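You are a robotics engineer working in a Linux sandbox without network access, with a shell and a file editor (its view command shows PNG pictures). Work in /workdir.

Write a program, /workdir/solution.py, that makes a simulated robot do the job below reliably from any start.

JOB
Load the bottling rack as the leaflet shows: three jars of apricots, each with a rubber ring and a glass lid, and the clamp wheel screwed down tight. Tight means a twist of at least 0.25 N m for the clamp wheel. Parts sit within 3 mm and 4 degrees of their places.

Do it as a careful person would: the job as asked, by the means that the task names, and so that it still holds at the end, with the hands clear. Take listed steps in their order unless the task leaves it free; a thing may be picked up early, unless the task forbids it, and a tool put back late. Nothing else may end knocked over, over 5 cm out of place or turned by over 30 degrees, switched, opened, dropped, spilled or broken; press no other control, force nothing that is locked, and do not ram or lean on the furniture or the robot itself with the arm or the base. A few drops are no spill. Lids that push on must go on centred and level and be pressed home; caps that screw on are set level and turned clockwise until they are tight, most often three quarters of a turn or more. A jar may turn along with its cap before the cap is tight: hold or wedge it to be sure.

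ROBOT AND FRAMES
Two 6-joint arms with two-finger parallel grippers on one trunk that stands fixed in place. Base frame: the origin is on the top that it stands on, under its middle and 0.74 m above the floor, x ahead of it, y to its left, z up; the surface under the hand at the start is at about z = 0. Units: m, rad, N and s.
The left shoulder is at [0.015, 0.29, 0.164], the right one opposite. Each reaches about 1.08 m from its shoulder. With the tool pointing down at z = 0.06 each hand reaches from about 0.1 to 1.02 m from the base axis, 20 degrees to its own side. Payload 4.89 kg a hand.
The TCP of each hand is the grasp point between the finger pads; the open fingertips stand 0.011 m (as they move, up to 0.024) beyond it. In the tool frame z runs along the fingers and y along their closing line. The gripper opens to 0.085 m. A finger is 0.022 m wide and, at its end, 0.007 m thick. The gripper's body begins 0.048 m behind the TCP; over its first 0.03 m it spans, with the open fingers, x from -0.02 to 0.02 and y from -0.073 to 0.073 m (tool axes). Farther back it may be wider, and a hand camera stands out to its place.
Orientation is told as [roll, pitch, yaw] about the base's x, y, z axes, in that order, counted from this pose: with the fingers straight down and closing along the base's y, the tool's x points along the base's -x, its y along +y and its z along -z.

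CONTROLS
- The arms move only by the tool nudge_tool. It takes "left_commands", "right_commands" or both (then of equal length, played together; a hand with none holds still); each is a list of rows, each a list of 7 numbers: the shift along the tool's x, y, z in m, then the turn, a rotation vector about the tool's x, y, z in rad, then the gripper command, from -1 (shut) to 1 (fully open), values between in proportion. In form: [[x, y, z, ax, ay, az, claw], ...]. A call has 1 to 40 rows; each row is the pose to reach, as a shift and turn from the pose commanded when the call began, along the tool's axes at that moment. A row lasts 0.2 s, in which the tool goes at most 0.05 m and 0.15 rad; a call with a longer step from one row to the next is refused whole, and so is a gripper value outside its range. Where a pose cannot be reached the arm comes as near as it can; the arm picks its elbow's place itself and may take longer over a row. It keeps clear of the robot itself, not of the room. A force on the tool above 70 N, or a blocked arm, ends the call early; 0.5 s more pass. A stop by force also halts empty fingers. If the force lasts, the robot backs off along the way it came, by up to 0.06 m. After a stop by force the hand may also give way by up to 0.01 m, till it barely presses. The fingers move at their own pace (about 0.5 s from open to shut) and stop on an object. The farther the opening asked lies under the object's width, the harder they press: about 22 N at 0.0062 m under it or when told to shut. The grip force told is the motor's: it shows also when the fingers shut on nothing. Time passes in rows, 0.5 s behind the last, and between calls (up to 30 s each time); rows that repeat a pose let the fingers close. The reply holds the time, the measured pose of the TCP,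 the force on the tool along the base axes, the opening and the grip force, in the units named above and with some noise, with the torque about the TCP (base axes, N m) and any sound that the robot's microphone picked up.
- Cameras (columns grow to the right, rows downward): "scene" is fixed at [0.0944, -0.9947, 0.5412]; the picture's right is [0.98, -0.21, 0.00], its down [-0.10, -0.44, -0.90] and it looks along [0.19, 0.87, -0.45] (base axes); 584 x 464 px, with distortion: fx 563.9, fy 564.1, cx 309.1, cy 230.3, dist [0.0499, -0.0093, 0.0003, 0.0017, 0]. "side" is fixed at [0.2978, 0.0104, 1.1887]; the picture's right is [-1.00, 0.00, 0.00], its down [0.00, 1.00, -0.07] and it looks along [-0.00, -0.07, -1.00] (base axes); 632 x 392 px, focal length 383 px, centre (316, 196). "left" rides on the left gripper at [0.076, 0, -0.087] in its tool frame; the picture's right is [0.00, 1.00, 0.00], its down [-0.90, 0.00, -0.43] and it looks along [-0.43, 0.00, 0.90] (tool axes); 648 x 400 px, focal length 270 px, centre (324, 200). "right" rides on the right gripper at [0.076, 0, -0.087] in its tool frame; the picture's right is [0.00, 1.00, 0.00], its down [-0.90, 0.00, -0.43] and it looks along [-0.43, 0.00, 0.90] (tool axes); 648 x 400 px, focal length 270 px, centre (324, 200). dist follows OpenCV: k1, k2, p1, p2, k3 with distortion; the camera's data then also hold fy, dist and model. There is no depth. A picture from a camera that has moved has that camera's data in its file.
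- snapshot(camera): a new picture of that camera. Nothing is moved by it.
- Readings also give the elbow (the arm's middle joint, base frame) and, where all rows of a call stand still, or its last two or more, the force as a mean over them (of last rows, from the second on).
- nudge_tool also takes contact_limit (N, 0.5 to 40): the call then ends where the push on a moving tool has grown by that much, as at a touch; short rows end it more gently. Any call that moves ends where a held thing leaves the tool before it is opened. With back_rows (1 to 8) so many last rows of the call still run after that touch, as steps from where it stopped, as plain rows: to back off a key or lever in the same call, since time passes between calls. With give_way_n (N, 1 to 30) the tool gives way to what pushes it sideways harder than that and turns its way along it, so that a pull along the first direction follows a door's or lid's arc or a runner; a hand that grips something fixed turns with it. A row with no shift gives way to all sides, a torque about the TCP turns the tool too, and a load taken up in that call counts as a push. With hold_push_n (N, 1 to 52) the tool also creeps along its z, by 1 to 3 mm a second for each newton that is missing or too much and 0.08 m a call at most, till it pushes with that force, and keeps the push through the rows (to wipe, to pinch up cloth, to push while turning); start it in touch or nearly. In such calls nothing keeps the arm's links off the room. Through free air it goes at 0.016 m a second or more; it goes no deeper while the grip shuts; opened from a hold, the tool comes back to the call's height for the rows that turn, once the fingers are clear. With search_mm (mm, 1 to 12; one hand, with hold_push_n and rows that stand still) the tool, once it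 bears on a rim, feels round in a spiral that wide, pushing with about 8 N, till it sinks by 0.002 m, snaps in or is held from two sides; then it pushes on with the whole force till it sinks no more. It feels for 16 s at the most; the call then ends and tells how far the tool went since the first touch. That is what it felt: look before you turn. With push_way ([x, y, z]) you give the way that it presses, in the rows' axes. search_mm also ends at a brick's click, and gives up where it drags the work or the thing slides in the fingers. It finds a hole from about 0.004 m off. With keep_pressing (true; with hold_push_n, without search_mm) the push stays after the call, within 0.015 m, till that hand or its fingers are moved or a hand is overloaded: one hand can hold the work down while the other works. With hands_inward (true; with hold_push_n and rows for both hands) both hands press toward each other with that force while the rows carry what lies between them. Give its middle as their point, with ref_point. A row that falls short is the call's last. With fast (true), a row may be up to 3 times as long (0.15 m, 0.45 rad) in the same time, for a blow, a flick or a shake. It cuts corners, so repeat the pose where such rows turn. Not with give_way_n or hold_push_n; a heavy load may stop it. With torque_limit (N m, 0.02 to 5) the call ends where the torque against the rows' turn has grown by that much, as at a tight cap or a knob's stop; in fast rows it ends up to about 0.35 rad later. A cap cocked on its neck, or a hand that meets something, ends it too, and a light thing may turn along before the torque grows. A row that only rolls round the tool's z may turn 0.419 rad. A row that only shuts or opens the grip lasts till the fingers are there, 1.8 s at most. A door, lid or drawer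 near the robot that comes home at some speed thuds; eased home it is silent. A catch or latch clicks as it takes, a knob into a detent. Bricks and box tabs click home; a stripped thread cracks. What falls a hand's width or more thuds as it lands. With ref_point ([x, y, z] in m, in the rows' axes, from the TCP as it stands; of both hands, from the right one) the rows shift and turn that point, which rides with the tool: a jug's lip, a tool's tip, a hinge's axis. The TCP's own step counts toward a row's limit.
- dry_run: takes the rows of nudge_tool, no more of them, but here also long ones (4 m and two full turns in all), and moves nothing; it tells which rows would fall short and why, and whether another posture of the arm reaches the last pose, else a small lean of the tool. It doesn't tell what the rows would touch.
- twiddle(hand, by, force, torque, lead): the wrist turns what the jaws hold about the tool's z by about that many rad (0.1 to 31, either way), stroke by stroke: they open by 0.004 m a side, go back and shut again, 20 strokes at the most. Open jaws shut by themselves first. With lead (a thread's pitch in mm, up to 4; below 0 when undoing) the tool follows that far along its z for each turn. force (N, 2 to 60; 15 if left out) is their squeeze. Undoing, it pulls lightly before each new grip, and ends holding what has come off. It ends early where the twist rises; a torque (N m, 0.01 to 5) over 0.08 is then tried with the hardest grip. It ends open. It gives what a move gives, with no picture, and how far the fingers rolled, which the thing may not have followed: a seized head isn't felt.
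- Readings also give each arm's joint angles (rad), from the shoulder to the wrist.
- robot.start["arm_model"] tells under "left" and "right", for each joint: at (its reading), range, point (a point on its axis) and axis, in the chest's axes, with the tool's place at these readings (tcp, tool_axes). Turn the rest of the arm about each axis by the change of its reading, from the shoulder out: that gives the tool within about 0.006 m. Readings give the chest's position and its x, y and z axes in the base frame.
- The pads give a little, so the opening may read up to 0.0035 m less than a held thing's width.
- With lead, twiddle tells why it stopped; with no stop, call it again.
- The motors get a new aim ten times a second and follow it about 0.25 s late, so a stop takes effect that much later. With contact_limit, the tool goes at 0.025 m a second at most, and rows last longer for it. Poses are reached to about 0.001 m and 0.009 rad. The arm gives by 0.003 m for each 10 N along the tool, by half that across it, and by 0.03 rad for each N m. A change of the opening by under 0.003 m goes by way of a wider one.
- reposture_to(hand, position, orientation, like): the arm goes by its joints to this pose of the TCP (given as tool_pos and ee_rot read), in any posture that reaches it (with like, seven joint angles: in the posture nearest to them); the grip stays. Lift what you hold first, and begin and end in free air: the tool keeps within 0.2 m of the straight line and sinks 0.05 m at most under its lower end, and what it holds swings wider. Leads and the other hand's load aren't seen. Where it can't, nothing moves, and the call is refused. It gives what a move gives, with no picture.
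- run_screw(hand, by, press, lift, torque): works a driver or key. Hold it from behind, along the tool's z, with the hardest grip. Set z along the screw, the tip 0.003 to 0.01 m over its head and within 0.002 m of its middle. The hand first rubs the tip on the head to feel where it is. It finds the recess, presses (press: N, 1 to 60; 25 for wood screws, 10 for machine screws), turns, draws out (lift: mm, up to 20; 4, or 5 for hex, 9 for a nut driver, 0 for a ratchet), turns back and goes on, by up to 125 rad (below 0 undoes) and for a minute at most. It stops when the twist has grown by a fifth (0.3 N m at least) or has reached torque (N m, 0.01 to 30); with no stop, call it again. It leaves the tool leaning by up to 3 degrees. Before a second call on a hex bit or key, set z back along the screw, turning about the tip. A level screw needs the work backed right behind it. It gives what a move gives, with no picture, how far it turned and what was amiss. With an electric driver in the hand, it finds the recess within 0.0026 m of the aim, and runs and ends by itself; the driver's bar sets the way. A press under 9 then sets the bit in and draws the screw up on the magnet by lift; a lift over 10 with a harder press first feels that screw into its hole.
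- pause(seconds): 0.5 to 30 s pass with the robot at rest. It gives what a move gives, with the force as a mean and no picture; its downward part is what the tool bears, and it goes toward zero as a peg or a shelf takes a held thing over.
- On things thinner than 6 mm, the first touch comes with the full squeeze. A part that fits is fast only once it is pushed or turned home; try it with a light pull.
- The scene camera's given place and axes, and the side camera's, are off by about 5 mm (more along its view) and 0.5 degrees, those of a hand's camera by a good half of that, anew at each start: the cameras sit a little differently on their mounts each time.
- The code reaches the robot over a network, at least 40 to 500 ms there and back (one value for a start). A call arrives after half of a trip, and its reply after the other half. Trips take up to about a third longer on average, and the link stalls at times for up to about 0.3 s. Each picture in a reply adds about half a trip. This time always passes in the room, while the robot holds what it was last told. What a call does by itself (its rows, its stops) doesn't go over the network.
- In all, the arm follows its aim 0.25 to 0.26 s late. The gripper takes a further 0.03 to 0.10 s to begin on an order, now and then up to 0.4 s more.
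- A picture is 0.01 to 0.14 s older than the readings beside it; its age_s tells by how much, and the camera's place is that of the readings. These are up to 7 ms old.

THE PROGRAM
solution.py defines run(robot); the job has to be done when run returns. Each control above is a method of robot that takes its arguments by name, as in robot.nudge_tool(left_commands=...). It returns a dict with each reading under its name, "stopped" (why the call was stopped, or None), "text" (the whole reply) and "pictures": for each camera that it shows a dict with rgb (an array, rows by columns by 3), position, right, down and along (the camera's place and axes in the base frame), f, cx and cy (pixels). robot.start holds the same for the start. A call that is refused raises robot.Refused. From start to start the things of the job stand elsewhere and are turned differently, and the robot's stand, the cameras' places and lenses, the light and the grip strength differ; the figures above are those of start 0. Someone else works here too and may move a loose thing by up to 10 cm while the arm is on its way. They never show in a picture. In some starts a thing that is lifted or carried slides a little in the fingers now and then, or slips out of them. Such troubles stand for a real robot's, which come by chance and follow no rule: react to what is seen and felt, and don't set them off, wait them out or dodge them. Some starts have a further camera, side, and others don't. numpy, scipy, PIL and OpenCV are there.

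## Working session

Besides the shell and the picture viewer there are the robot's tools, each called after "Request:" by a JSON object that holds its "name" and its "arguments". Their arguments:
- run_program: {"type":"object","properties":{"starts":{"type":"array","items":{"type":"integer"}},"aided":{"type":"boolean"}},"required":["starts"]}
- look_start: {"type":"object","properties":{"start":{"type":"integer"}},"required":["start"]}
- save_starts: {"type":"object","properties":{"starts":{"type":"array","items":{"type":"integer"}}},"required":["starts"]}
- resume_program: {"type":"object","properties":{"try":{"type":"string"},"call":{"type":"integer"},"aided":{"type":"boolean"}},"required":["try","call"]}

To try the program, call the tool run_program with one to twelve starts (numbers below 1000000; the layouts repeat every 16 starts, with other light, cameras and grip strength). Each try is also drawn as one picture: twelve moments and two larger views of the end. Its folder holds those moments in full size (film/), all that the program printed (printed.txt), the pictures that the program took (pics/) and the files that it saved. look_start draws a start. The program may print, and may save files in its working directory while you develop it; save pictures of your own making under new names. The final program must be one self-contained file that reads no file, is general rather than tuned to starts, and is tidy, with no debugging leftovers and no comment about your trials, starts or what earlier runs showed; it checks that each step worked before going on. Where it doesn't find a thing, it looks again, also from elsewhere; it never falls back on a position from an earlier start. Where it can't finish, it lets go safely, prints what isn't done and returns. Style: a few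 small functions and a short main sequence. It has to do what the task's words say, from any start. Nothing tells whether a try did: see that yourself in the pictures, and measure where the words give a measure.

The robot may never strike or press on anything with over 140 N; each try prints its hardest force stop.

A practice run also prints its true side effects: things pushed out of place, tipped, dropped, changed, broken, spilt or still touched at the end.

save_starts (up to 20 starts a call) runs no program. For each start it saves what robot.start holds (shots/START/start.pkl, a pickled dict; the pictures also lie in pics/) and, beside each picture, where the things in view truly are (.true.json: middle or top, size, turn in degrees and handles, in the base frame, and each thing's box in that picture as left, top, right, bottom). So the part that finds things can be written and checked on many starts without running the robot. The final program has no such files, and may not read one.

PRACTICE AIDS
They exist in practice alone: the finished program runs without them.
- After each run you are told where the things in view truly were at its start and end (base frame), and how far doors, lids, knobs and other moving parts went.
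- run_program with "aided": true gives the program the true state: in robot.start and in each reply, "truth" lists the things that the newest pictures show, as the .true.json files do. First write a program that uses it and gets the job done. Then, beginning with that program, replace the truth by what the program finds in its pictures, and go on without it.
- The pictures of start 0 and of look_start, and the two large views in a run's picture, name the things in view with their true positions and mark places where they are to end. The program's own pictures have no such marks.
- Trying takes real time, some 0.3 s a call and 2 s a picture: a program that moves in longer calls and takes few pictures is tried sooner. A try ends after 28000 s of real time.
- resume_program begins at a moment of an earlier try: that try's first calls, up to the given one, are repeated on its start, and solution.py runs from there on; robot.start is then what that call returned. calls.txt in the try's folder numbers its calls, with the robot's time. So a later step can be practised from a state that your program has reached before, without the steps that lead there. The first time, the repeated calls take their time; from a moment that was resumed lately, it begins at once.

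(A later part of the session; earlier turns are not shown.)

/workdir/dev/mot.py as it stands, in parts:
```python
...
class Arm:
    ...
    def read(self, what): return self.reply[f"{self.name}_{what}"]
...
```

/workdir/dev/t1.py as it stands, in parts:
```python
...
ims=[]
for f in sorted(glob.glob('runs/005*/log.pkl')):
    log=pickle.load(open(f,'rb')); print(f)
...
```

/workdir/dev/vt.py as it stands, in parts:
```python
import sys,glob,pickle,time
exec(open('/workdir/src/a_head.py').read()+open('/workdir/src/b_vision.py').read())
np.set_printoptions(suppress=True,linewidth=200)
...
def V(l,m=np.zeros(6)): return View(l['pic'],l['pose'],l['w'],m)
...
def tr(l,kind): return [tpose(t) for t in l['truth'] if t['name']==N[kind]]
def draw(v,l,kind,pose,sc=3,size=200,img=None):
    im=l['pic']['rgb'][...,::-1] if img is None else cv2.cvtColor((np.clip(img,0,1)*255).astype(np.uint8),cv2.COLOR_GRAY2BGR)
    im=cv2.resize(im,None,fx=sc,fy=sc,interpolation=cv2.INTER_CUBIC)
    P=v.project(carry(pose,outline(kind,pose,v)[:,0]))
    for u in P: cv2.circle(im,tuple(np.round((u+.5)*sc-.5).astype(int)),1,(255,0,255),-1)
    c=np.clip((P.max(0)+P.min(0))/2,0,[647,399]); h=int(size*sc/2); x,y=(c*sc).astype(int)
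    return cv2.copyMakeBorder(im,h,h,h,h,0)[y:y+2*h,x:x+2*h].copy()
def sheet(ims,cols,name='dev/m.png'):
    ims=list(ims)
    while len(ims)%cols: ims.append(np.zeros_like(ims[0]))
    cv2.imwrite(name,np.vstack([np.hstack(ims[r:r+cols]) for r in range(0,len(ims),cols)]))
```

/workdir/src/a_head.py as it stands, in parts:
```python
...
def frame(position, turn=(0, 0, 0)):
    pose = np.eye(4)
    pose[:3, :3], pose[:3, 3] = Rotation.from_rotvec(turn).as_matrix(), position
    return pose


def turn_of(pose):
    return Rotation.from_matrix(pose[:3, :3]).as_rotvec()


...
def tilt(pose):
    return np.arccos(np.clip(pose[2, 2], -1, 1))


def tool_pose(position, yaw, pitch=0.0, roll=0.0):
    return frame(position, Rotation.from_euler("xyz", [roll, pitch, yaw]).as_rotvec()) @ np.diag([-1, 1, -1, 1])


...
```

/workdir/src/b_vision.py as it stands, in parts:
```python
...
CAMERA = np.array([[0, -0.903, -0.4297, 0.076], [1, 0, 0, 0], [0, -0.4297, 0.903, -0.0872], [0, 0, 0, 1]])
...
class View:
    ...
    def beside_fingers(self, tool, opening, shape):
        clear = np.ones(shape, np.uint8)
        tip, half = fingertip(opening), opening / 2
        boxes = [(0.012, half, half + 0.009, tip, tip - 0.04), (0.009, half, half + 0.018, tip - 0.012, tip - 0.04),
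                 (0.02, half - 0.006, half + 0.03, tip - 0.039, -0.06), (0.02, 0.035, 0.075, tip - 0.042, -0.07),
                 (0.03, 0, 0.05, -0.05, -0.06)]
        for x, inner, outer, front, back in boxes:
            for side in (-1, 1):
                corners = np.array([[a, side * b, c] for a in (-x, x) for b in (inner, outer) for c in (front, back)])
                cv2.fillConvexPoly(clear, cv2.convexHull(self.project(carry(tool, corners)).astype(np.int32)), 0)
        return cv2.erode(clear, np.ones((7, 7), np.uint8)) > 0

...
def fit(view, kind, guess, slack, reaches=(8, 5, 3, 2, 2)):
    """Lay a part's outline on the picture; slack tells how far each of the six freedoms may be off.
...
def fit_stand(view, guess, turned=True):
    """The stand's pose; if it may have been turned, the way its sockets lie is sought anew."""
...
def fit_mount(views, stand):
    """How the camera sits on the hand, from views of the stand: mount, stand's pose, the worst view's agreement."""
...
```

View /workdir/dev/m.png

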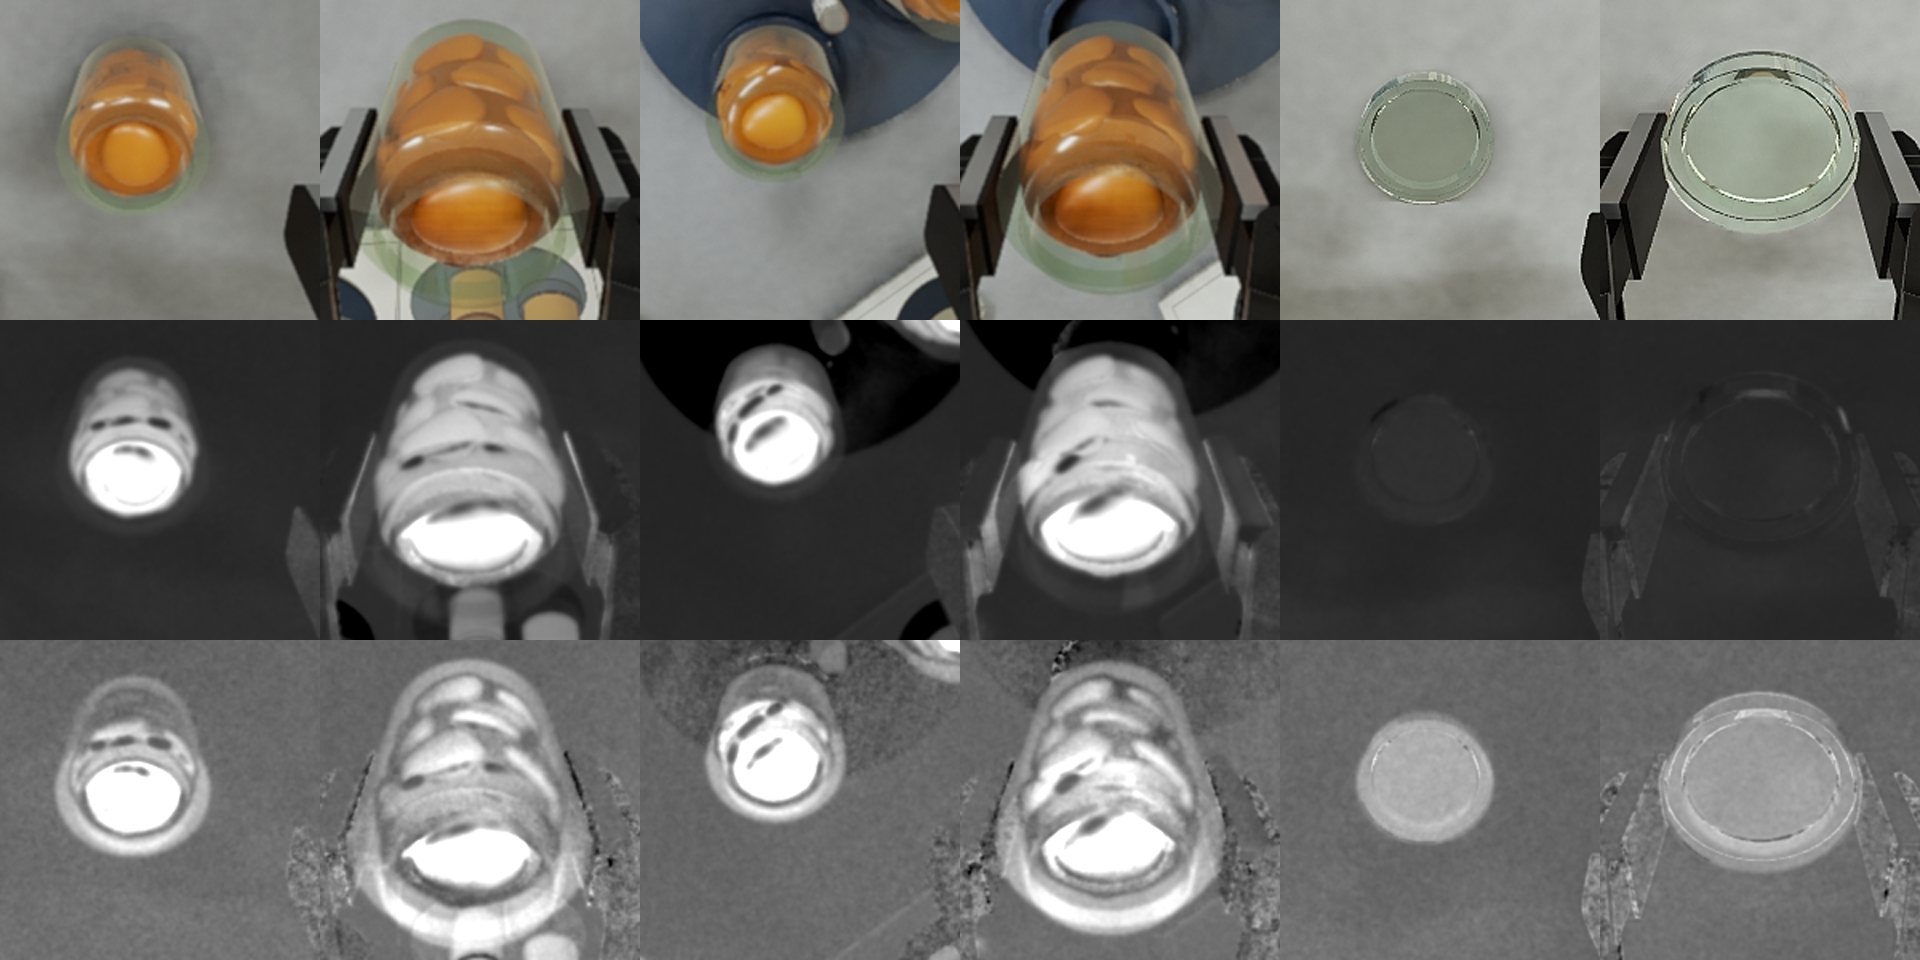

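```bash
cd /workdir && python - <<'EOF'
s=open('src/b_vision.py').read()
s=s.replace("""(0.02, half - 0.006, half + 0.03, tip - 0.039, -0.06), (0.02, 0.035, 0.075, tip - 0.042, -0.07),
                 (0.03, 0, 0.05, -0.05, -0.06)]""","""(0.016, half - 0.002, half + 0.03, tip - 0.04, -0.06), (0.02, 0.04, 0.075, tip - 0.042, -0.07),
                 (0.02, 0, 0.05, -0.058, -0.07)]""")
open('src/b_vision.py','w').write(s)
EOF
cat > dev/t3.py <<'EOF'
exec(open('/workdir/dev/vt.py').read())
log=pickle.load(open('runs/004_start2/log.pkl','rb'))
M={}
for h in('left','right'):
    L=[l for l in log if l['hand']==h and l['tag'].startswith(('after','over')) and 'wheel' not in l['tag']]
    m,st,q=fit_mount([V(l) for l in L],tr(L[0],'stand')[0]); M[h]=m
    print(h,len(L),(m*1000).round(1),st[:3,3],turn_of(st)[2],tr(L[0],'stand')[0][:3,3],turn_of(tr(L[0],'stand')[0])[2],q)
pickle.dump(M,open('dev/M.pkl','wb'))
ims=[]
for i,l in enumerate(log):
    ph,kind=l['tag'].split(); v=V(l,M[l['hand']])
    T=min(tr(l,kind),key=lambda p:np.linalg.norm(p[:3,3]-l['pose'][:3,3]))
    g=frame(T[:3,3]+[.001,-.001,0])
    sl=[.005,.005,0,0,0,0] if ph=='pre' else [.003,.003,.003,.05,.05,0]
    p,q=fit(v,kind,g,sl)
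    s=f"{i} {l['hand'][0]} {l['tag']:11} err {((p-T)[:3,3]*1000).round(1)} tilt {np.degrees(tilt(p)):.1f} q {q:.2f} inhand {((np.linalg.inv(l['pose'])@p)[:3,3]*1000).round(1)}"
    if ph in('over','after','close'):
        p2,q2=fit_stand(v,tr(l,'stand')[0],False); s+=f"  stand {(p2[:2,3]*1000).round(1)} {np.degrees(turn_of(p2)[2]):.1f} {q2:.2f}"
    print(s)
    if i in(7,14,15,18,34,36,49,50,51,54,55,57):
        im=l['pic']['rgb']; l2=dict(l); im=im.copy(); im[~v.clear]=im[~v.clear]//2+np.uint8([0,0,90]); l2['pic']=dict(rgb=im)
        ims.append(draw(v,l2,kind,p,2,240))
sheet(ims,4)
EOF
python dev/t3.py
```

```text
left 14 [-0.5  0.2  1.3 -0.1  4.9 -0.2] [ 0.30435766 -0.00185378  0.        ] 0.7830131067640639 [ 0.304 -0.002  0.   ] 0.7853981633974484 0.3048780487804878
right 4 [ 3.8  0.1  5.9 -2.9 -7.6 -0.5] [ 0.30419798 -0.00206398  0.        ] 0.824018096982143 [ 0.304 -0.002  0.   ] 0.7853981633974484 0.0
0 l pre jar     err [ 0.7 -0.3  0. ] tilt 0.0 q 0.95 inhand [ -5.7  -1.2 105.6]
1 l held jar    err [1.4 0.5 2.6] tilt 2.6 q 0.95 inhand [-5.9 -0.5 43. ]
2 l over jar    err [0.2 0.1 1.6] tilt 0.4 q 0.90 inhand [-4.7  0.1 44.6]  stand [304.7  -2.1] 44.6 0.59
3 l close jar   err [ 0.7 -0.9  0.8] tilt 1.4 q 0.98 inhand [-4.7 -0.1 45.3]  stand [304.7  -2.2] 44.7 0.58
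4 l down jar    err [ 1.  -0.4  1.8] tilt 1.3 q 1.00 inhand [-5.2 -0.1 44. ]
5 l after jar   err [ 0.7 -0.5  0.7] tilt 0.3 q 0.90 inhand [ -9.4  -1.3 115.6]  stand [304.6  -1.9] 44.6 0.63
6 l pre jar     err [ 0.9 -0.6  0. ] tilt 0.0 q 0.82 inhand [ 42.4 -29.5 105.7]
7 l pre jar     err [ 1.3 -0.4  0. ] tilt 0.0 q 0.75 inhand [ -4.4   0.  105.1]
8 l held jar    err [1.3 0.3 4.8] tilt 6.2 q 0.72 inhand [-1.6  0.1 42. ]
9 l over jar    err [1.  0.5 6.3] tilt 8.8 q 0.67 inhand [-1.5  0.5 41.5]  stand [304.6  -1.9] 45.2 0.45
10 l close jar   err [-0.3 -0.1  4.2] tilt 4.0 q 0.68 inhand [-0.  -0.4 42.6]  stand [304.6  -2.5] 45.1 0.48
11 l down jar    err [ 5.8  0.8 -2. ] tilt 10.1 q 0.57 inhand [-4.9  3.2 49.7]
12 l after jar   err [4.2 0.8 1.3] tilt 3.8 q 0.75 inhand [ -4.2   2.6 104.8]  stand [304.4  -2.1] 45.0 0.53
13 l pre jar     err [ 0.6 -0.5  0. ] tilt 0.0 q 0.88 inhand [  0.4  -0.2 106.8]
14 l held jar    err [ 0.7 -0.3  4.8] tilt 6.6 q 0.73 inhand [-1.2 -0.3 42.7]
15 l over jar    err [ 0.2 -0.3  4.3] tilt 3.7 q 0.65 inhand [-0.5  0.1 48.8]  stand [304.5  -2.2] 45.1 0.38
16 l close jar   err [-0.4 -1.3  5.2] tilt 6.4 q 0.74 inhand [-0.7 -0.5 47.8]  stand [304.   -1.7] 44.5 0.26
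17 l down jar    err [-0.5 -1.1  4.9] tilt 6.6 q 0.72 inhand [-1.  -0.5 48. ]
18 l after jar   err [ 3.2 -1.4  1.8] tilt 4.6 q 0.77 inhand [ -4.1   2.4 122.9]  stand [303.9  -1.6] 44.6 0.41
19 l pre ring    err [ 1.  -0.5  0. ] tilt 0.0 q 0.76 inhand [-1.2  0.5 76.9]
20 l held ring   err [ 0.1 -0.6  3.8] tilt 3.7 q 0.62 inhand [-0.5 -0.4 16.9]
21 l over ring   err [-0.2 -0.5  4.8] tilt 3.9 q 0.68 inhand [-0.1 -0.1 16. ]  stand [304.1  -1.9] 44.2 0.40
22 l close ring  err [ 0.  -0.8  5.3] tilt 4.3 q 0.78 inhand [-0.1 -0.2 15.6]  stand [304.   -2.1] 44.2 0.37
23 l down ring   err [-0.  -0.1  5.4] tilt 3.8 q 0.77 inhand [-0.1 -0.2 14.8]
24 l after ring  err [0.7 0.2 0.8] tilt 2.5 q 0.68 inhand [ 0.8 -1.5 79.8]  stand [304.1  -1.8] 44.2 0.41
25 l pre ring    err [ 0.8 -0.4  0. ] tilt 0.0 q 0.75 inhand [ 2.5  3.3 77.5]
26 l held ring   err [-0.4  0.2  3.9] tilt 5.8 q 0.69 inhand [ 0.5 -0.5 15.5]
27 l over ring   err [ 0.6 -0.6  3.9] tilt 7.4 q 0.55 inhand [-0.9 -0.1 16.5]  stand [304.7  -2.2] 42.7 0.41
28 l close ring  err [ 1.2 -1.3  2. ] tilt 3.5 q 0.80 inhand [-1.6  0.1 18.4]  stand [304.3  -2.3] 43.6 0.45
29 l down ring   err [ 0.4 -0.9  3.9] tilt 4.3 q 0.74 inhand [-0.5 -0.1 16. ]
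30 l after ring  err [-0.9  0.3  5.3] tilt 2.3 q 0.75 inhand [ 1.1 -0.6 73.8]  stand [304.6  -2. ] 46.5 0.41
31 l pre ring    err [-0.3 -0.3  0. ] tilt 0.0 q 0.72 inhand [ 0.8  0.5 81.2]
32 l held ring   err [0.2 0.7 4.3] tilt 2.4 q 0.86 inhand [ 0.6 -0.2 16.4]
33 l over ring   err [-0.2  0.3  4. ] tilt 2.4 q 0.64 inhand [ 0.7 -0.1 16.1]  stand [304.8  -1.9] 45.8 0.32
34 l close ring  err [-0.1  0.5  4.2] tilt 3.0 q 0.71 inhand [ 0.5 -0.1 15.6]  stand [303.9  -2. ] 44.7 0.31
35 l down ring   err [ 0.3 -0.   3.8] tilt 2.2 q 0.73 inhand [-0.1  0.  16. ]
36 l after ring  err [ 0.7 -0.1  0.4] tilt 2.7 q 0.68 inhand [-0.2  0.4 79.4]  stand [304.6  -2. ] 45.7 0.33
37 l pre lid     err [-0.5  1.4  0. ] tilt 0.0 q 0.46 inhand [ 1.2 -0.7 83.5]
38 l held lid    err [ 1.9 -3.6 -5.5] tilt 2.3 q 0.81 inhand [-4.4 -0.5 29.1]
39 l over lid    err [ 3.2  3.1 -5.7] tilt 3.1 q 0.45 inhand [-4.2  1.4 30.5]  stand [304.4  -1.9] 46.9 0.36
40 l close lid   err [ 4.5  2.2 -6.3] tilt 1.9 q 0.51 inhand [-5.5 -0.1 30.6]  stand [304.  -2.] 44.5 0.33
41 l down lid    err [2.6 0.3 1.5] tilt 4.3 q 0.31 inhand [-3.  -0.7 22.5]
42 l after lid   err [ -0.3   1.4 -14. ] tilt 22.7 q 0.24 inhand [-2.1  2.2 98.4]  stand [304.3  -1.9] 43.6 0.32
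43 r pre lid     err [-1.   2.1  0. ] tilt 0.0 q 0.50 inhand [ 4.7  0.8 83. ]
44 r held lid    err [ 1.9  0.2 -3.8] tilt 0.7 q 0.87 inhand [-1.5  1.1 27.5]
45 r over lid    err [  3.   -5.1 -11.6] tilt 10.3 q 0.93 inhand [-30.  -55.1 181.6]  stand [304.  -2.] 45.0 0.00
46 r close lid   err [ 1. -1.  0.] tilt 0.0 q 0.00 inhand [-89.4  20.4  40.6]  stand [304.   -1.5] 43.7 0.62
47 r down lid    err [ 1. -1.  0.] tilt 0.0 q 0.00 inhand [-88.2  19.8  28.8]
48 r after lid   err [ 34.9   7.8 -39.5] tilt 2.5 q 0.65 inhand [-122.5   27.8  129.1]  stand [304.4  -2. ] 43.0 0.52
49 r pre lid     err [0. 1. 0.] tilt 0.0 q 0.53 inhand [-1.   0.5 83.5]
50 r held lid    err [ 2.6  1.4 -4.4] tilt 0.4 q 0.94 inhand [-2.4  1.5 28.5]
51 r over lid    err [-0.8  1.9 -3.3] tilt 2.0 q 0.57 inhand [-1.9  1.4 28. ]  stand [304.1  -2. ] 47.5 0.47
52 r close lid   err [-1.1  4.1 -7.8] tilt 7.3 q 0.63 inhand [-5.1  1.  31.9]  stand [303.6  -2.4] 44.6 0.48
53 r down lid    err [-0.1 -0.9  5.9] tilt 1.0 q 0.36 inhand [ 0.2  0.6 18.1]
54 r after lid   err [  0.9 -14.1  27.5] tilt 12.1 q 0.10 inhand [13.1 -0.7 55.5]  stand [304.2  -2.1] 48.2 0.50
55 r pre wheel   err [-0.8  0.1  0. ] tilt 0.0 q 0.62 inhand [ -0.9  -1.2 101.9]
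56 r held wheel  err [-0.6 -0.5 -0.2] tilt 1.8 q 0.69 inhand [ 0.3  1.  42.7]
57 r over wheel  err [-0.9  1.  -0.7] tilt 1.7 q 0.56 inhand [ 0.1  1.4 42.9]  stand [304.4  -2.3] 43.8 0.34
58 r close wheel err [-1.   0.6 -1. ] tilt 1.4 q 0.46 inhand [ 0.  1. 43.]  stand [303.9  -1.6] 45.5 0.29
59 r down wheel  err [-0.5  0.2 -1.5] tilt 0.6 q 0.41 inhand [-0.   0.9 42.7]
```

View /workdir/dev/m.png

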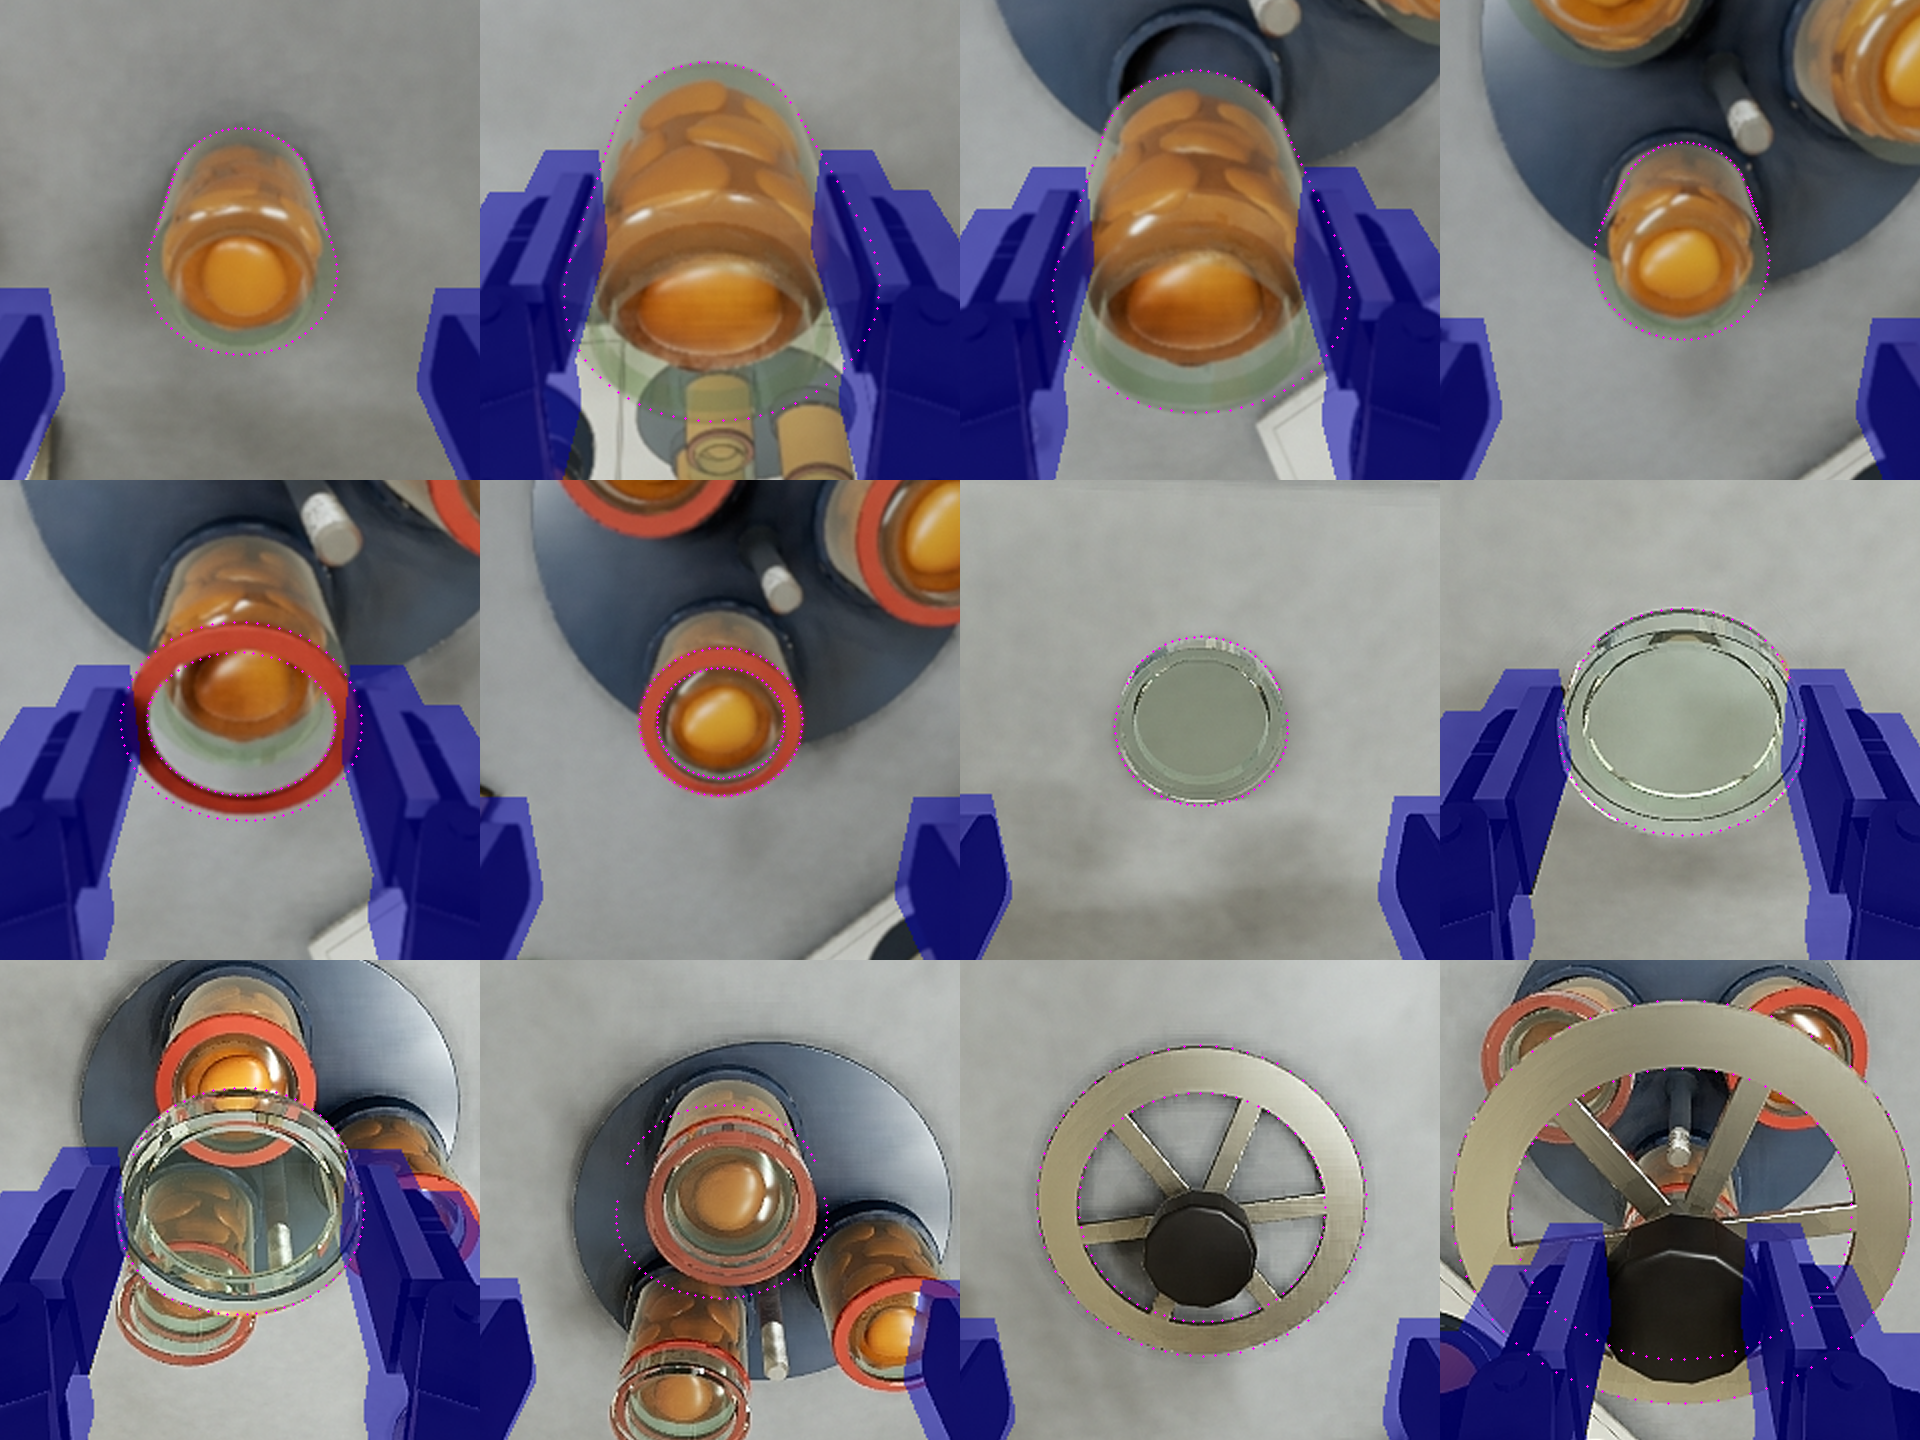

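Request:
{"name": "save_starts", "arguments": {"starts": [16,17,18,19,20,21,22,23,24,25,26,27,28,29,30,31,32,33,34,35]}}

```text
shots/16: start.pkl, pics/000_scene.true.json, pics/000_right.true.json, pics/000_left.true.json, pics/000_side.true.json
shots/17: start.pkl, pics/000_scene.true.json, pics/000_right.true.json, pics/000_left.true.json, pics/000_side.true.json
shots/18: start.pkl, pics/000_scene.true.json, pics/000_right.true.json, pics/000_left.true.json, pics/000_side.true.json
shots/19: start.pkl, pics/000_scene.true.json, pics/000_right.true.json, pics/000_left.true.json, pics/000_side.true.json
shots/20: start.pkl, pics/000_scene.true.json, pics/000_right.true.json, pics/000_left.true.json, pics/000_side.true.json
shots/21: start.pkl, pics/000_scene.true.json, pics/000_right.true.json, pics/000_left.true.json, pics/000_side.true.json
shots/22: start.pkl, pics/000_scene.true.json, pics/000_right.true.json, pics/000_left.true.json, pics/000_side.true.json
shots/23: start.pkl, pics/000_scene.true.json, pics/000_right.true.json, pics/000_left.true.json, pics/000_side.true.json
shots/24: start.pkl, pics/000_scene.true.json, pics/000_right.true.json, pics/000_left.true.json, pics/000_side.true.json
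shots/25: start.pkl, pics/000_scene.true.json, pics/000_right.true.json, pics/000_left.true.json, pics/000_side.true.json
shots/26: start.pkl, pics/000_scene.true.json, pics/000_right.true.json, pics/000_left.true.json, pics/000_side.true.json
shots/27: start.pkl, pics/000_scene.true.json, pics/000_right.true.json, pics/000_left.true.json, pics/000_side.true.json
shots/28: start.pkl, pics/000_scene.true.json, pics/000_right.true.json, pics/000_left.true.json, pics/000_side.true.json
shots/29: start.pkl, pics/000_scene.true.json, pics/000_right.true.json, pics/000_left.true.json, pics/000_side.true.json
shots/30: start.pkl, pics/000_scene.true.json, pics/000_right.true.json, pics/000_left.true.json, pics/000_side.true.json
shots/31: start.pkl, pics/000_scene.true.json, pics/000_right.true.json, pics/000_left.true.json, pics/000_side.true.json
shots/32: start.pkl, pics/000_scene.true.json, pics/000_right.true.json, pics/000_left.true.json, pics/000_side.true.json
shots/33: start.pkl, pics/000_scene.true.json, pics/000_right.true.json, pics/000_left.true.json, pics/000_side.true.json
shots/34: start.pkl, pics/000_scene.true.json, pics/000_right.true.json, pics/000_left.true.json, pics/000_side.true.json
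shots/35: start.pkl, pics/000_scene.true.json, pics/000_right.true.json, pics/000_left.true.json, pics/000_side.true.json
```

```bash
cd /workdir && cat > dev/t4.py <<'EOF'
exec(open('/workdir/dev/vt.py').read())
ims=[]
for i in range(36):
    s=pickle.load(open(f'shots/{i}/start.pkl','rb')); o=f"{i} {len(s['pictures'])} "
    for h in('left','right'):
        p=s['pictures'][h]; r=s[h+'_ee_rot']; T=tool_pose(s[h+'_tool_pos'],r[2],r[1],r[0])
        told=frame(p['position']); told[:3,:3]=np.transpose([p['right'],p['down'],p['along']])
        g=np.linalg.inv(T@CAMERA)@told
        o+=f"{p['rgb'].shape[:2]} f{p['f']:.0f} {p['cx']:.0f},{p['cy']:.0f} {(g[:3,3]*1000).round().astype(int)} {(turn_of(g)*1000).round().astype(int)} {[k for k in p if k not in('rgb','position','right','down','along','f','cx','cy','age_s')]} | "
        if i>=16: ims.append(cv2.resize(p['rgb'][...,::-1],(240,148),interpolation=cv2.INTER_AREA))
    if i>=12: print(o,s['arm_model']['left']['point'][0],np.round(s['chest position'],3))
sheet(ims,8)
print(p['position'],p['right'])
EOF
python dev/t4.py
```

```text
12 4 (400, 648) f270 324,200 [0 0 0] [-1  1 -1] [] | (400, 648) f270 324,200 [0 0 0] [-1  1 -1] [] |  [0.06, 0.42, 0.0] [-0.    -0.     0.164]
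13 4 (400, 648) f270 324,200 [ 0 -1  0] [-1 -1  0] [] | (400, 648) f270 324,200 [ 0 -1  0] [ 0 -1  0] [] |  [0.06, 0.42, 0.0] [ 0.    -0.     0.164]
14 4 (400, 648) f270 324,200 [ 0  0 -1] [ 0 -1  1] [] | (400, 648) f270 324,200 [-1  0  0] [-2 -1  2] [] |  [0.06, 0.42, 0.0] [ 0.    -0.     0.164]
15 4 (400, 648) f270 324,200 [ 0  0 -1] [-1  1  2] [] | (400, 648) f270 324,200 [0 0 0] [-2  0  1] [] |  [0.06, 0.42, 0.0] [ 0.    -0.     0.164]
16 4 (400, 648) f270 324,200 [0 0 0] [-1  0  0] [] | (400, 648) f270 324,200 [0 0 0] [-1  1  0] [] |  [0.06, 0.42, 0.0] [ 0.    -0.     0.164]
17 4 (400, 648) f270 324,200 [0 0 0] [-1  0  1] [] | (400, 648) f270 324,200 [ 0 -1  0] [0 1 0] [] |  [0.06, 0.42, 0.0] [ 0.    -0.     0.164]
18 4 (400, 648) f270 324,200 [0 0 0] [-1 -1 -1] [] | (400, 648) f270 324,200 [0 0 0] [-1 -1 -1] [] |  [0.06, 0.42, 0.0] [-0.    -0.     0.164]
19 4 (400, 648) f270 324,200 [0 0 0] [1 0 0] [] | (400, 648) f270 324,200 [0 0 0] [0 1 0] [] |  [0.06, 0.42, 0.0] [0.    0.    0.164]
20 4 (400, 648) f270 324,200 [0 0 0] [ 0  0 -1] [] | (400, 648) f270 324,200 [0 0 0] [ 0  1 -1] [] |  [0.06, 0.42, 0.0] [-0.    -0.     0.164]
21 4 (400, 648) f270 324,200 [0 0 0] [-1 -1  1] [] | (400, 648) f270 324,200 [ 0 -1  0] [-1 -1  1] [] |  [0.06, 0.42, 0.0] [-0.    -0.     0.164]
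22 4 (400, 648) f270 324,200 [0 0 0] [ 0  0 -1] [] | (400, 648) f270 324,200 [-1 -1  0] [-1  0  1] [] |  [0.06, 0.42, 0.0] [-0.    -0.     0.164]
23 4 (400, 648) f270 324,200 [1 0 0] [0 2 0] [] | (400, 648) f270 324,200 [ 0 -1  0] [0 2 0] [] |  [0.06, 0.42, 0.0] [-0.    -0.     0.164]
24 4 (400, 648) f270 324,200 [0 0 0] [-1 -1 -1] [] | (400, 648) f270 324,200 [0 0 0] [-2 -1 -1] [] |  [0.06, 0.42, 0.0] [-0.    -0.     0.164]
25 4 (400, 648) f270 324,200 [0 0 0] [ 0 -1 -2] [] | (400, 648) f270 324,200 [0 0 0] [-1 -2  0] [] |  [0.06, 0.42, 0.0] [0.    0.    0.164]
26 4 (400, 648) f270 324,200 [0 0 0] [ 0  0 -1] [] | (400, 648) f270 324,200 [ 1 -1  0] [ 0  1 -1] [] |  [0.06, 0.42, 0.0] [0.    0.    0.164]
27 4 (400, 648) f270 324,200 [0 0 0] [-2  1 -1] [] | (400, 648) f270 324,200 [1 0 0] [-2  1 -1] [] |  [0.06, 0.42, 0.0] [-0.    -0.     0.164]
28 4 (400, 648) f270 324,200 [0 0 0] [-1  0  0] [] | (400, 648) f270 324,200 [0 0 0] [-1  0  0] [] |  [0.06, 0.42, 0.0] [-0.     0.     0.164]
29 4 (400, 648) f270 324,200 [1 0 0] [-1  0  1] [] | (400, 648) f270 324,200 [ 0 -1  0] [-1  1 -1] [] |  [0.06, 0.42, 0.0] [0.    0.    0.164]
30 4 (400, 648) f270 324,200 [0 0 0] [-1  0  0] [] | (400, 648) f270 324,200 [ 0 -1  0] [0 0 0] [] |  [0.06, 0.42, 0.0] [0.    0.    0.164]
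31 4 (400, 648) f270 324,200 [0 0 0] [-1 -1  2] [] | (400, 648) f270 324,200 [0 0 0] [ 0 -2  1] [] |  [0.06, 0.42, 0.0] [ 0.    -0.     0.164]
32 4 (400, 648) f270 324,200 [ 0 -1  0] [-2 -2  1] [] | (400, 648) f270 324,200 [0 0 0] [-1 -1 -1] [] |  [0.06, 0.42, 0.0] [-0.    -0.     0.164]
33 4 (400, 648) f270 324,200 [0 0 0] [-2 -1 -1] [] | (400, 648) f270 324,200 [ 0 -1  0] [-2  0 -1] [] |  [0.06, 0.42, 0.0] [-0.     0.     0.164]
34 4 (400, 648) f270 324,200 [-1  0  0] [-1 -1  1] [] | (400, 648) f270 324,200 [0 0 0] [-2  0  0] [] |  [0.06, 0.42, 0.0] [ 0.    -0.     0.164]
35 4 (400, 648) f270 324,200 [0 0 0] [-1  1  0] [] | (400, 648) f270 324,200 [0 0 0] [0 2 0] [] |  [0.06, 0.42, 0.0] [0.    0.    0.164]
[ 0.3973 -0.0369  0.4586] [-0.0009  1.      0.0014]
```

View /workdir/dev/m.png

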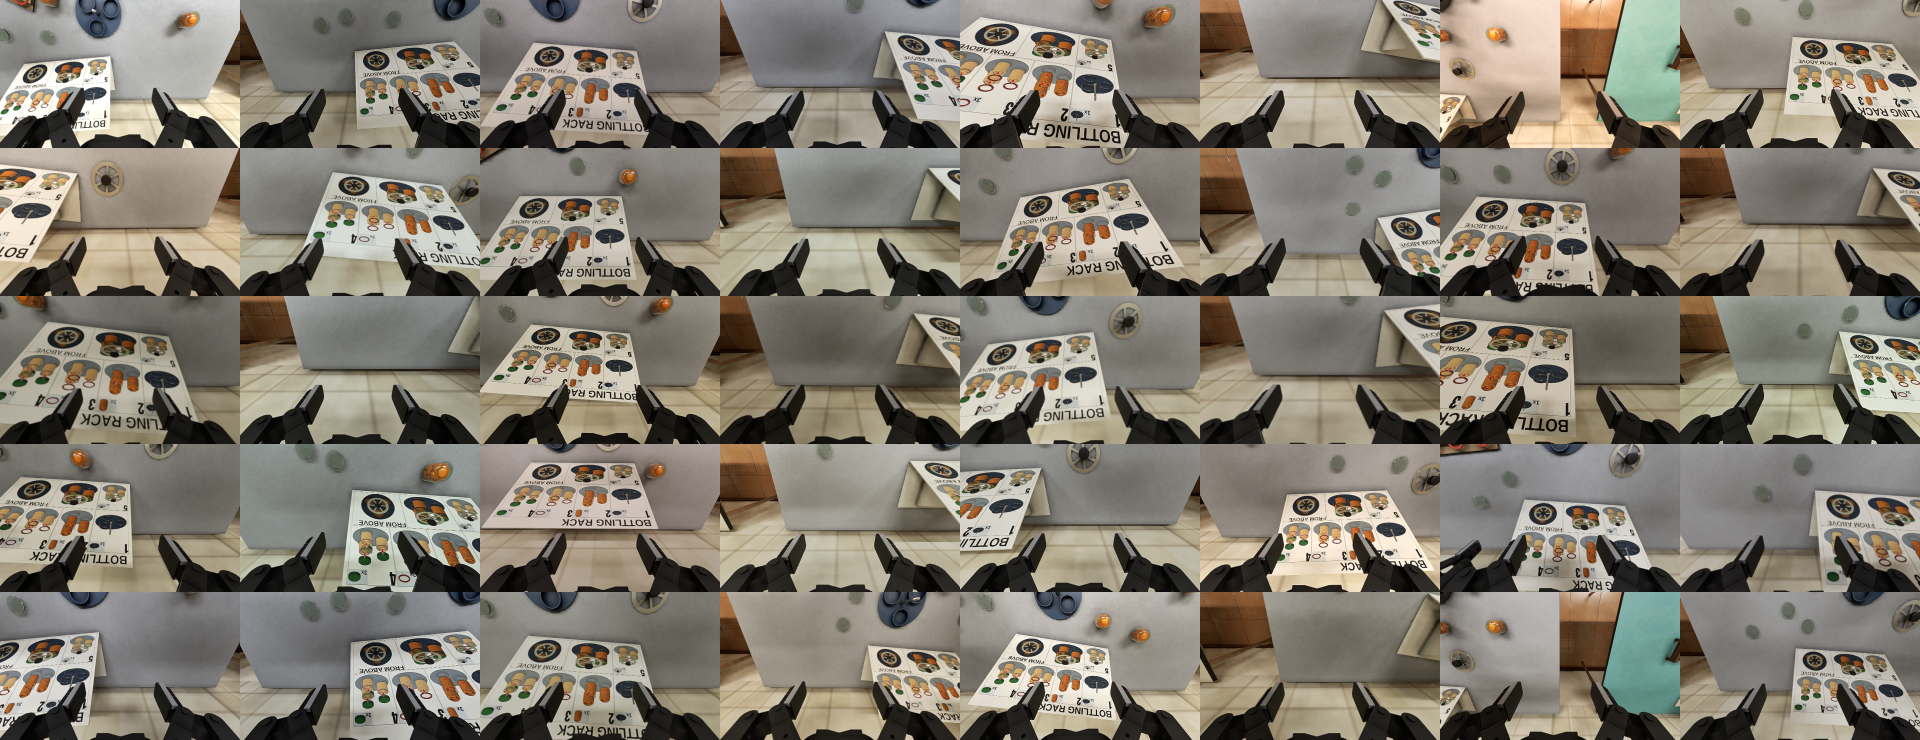

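```bash
cd /workdir && cat > dev/t5.py <<'EOF'
import sys
src=open('/workdir/dev/vt.py').read()
exec(src)
base=open('/workdir/src/b_vision.py').read()
for b in (0,0.35,0.7,1):
    exec(base.replace('0.35 *',f'{b} *'))
    E=[];G=[]
    for f in sorted(glob.glob('runs/005*/log.pkl')):
        log=pickle.load(open(f,'rb'))
        for h in('left','right'):
            L=[l for l in log if l['tag']=='calib' and l['hand']==h]; vs=[V(l) for l in L]
            m,st2,q2=fit_mount(vs,tr(L[-1],'stand')[0])
            E+=[((fit_stand(v,st2,False)[0]-st2)[:2,3]*1000) for v in vs]; G.append(st2[:2,3]*1000)
    G=np.array(G); print(b,np.std(E).round(3),np.abs(E).max().round(2),(G[::2]-G[1::2]).round(2).tolist())
for l in log[:6]:
    p=l['pic']; told=frame(p['position']); told[:3,:3]=np.transpose([p['right'],p['down'],p['along']]); g=np.linalg.inv(l['pose']@CAMERA)@told; print((g[:3,3]*1000).round(2),(turn_of(g)*1000).round(2))
EOF
python dev/t5.py
```

```text
0 0.107 0.43 [[-0.09, -0.04], [0.18, -0.07], [0.17, -0.18], [-0.03, -0.02]]
0.35 0.089 0.38 [[-0.12, -0.15], [-0.05, -0.1], [0.29, -0.03], [0.04, 0.23]]
0.7 0.079 0.3 [[-0.16, -0.26], [-0.28, -0.13], [0.43, 0.18], [0.12, 0.49]]
1 0.083 0.26 [[-0.18, -0.36], [-0.48, -0.16], [0.56, 0.37], [0.18, 0.71]]
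[ 0.6  -0.46 -0.45] [-0.56 -0.73 -1.33]
[ 0.54 -0.16 -0.5 ] [-0.    1.53  0.75]
[-0.58 -0.31 -0.54] [-0.88  0.49 -0.62]
[ 0.1  -1.12 -0.11] [-0.32 -0.83 -1.4 ]
[ 0.17 -0.04 -0.51] [ 0.4   0.19 -0.1 ]
[ 0.41 -0.16 -0.27] [-0.51  0.68 -1.58]
```

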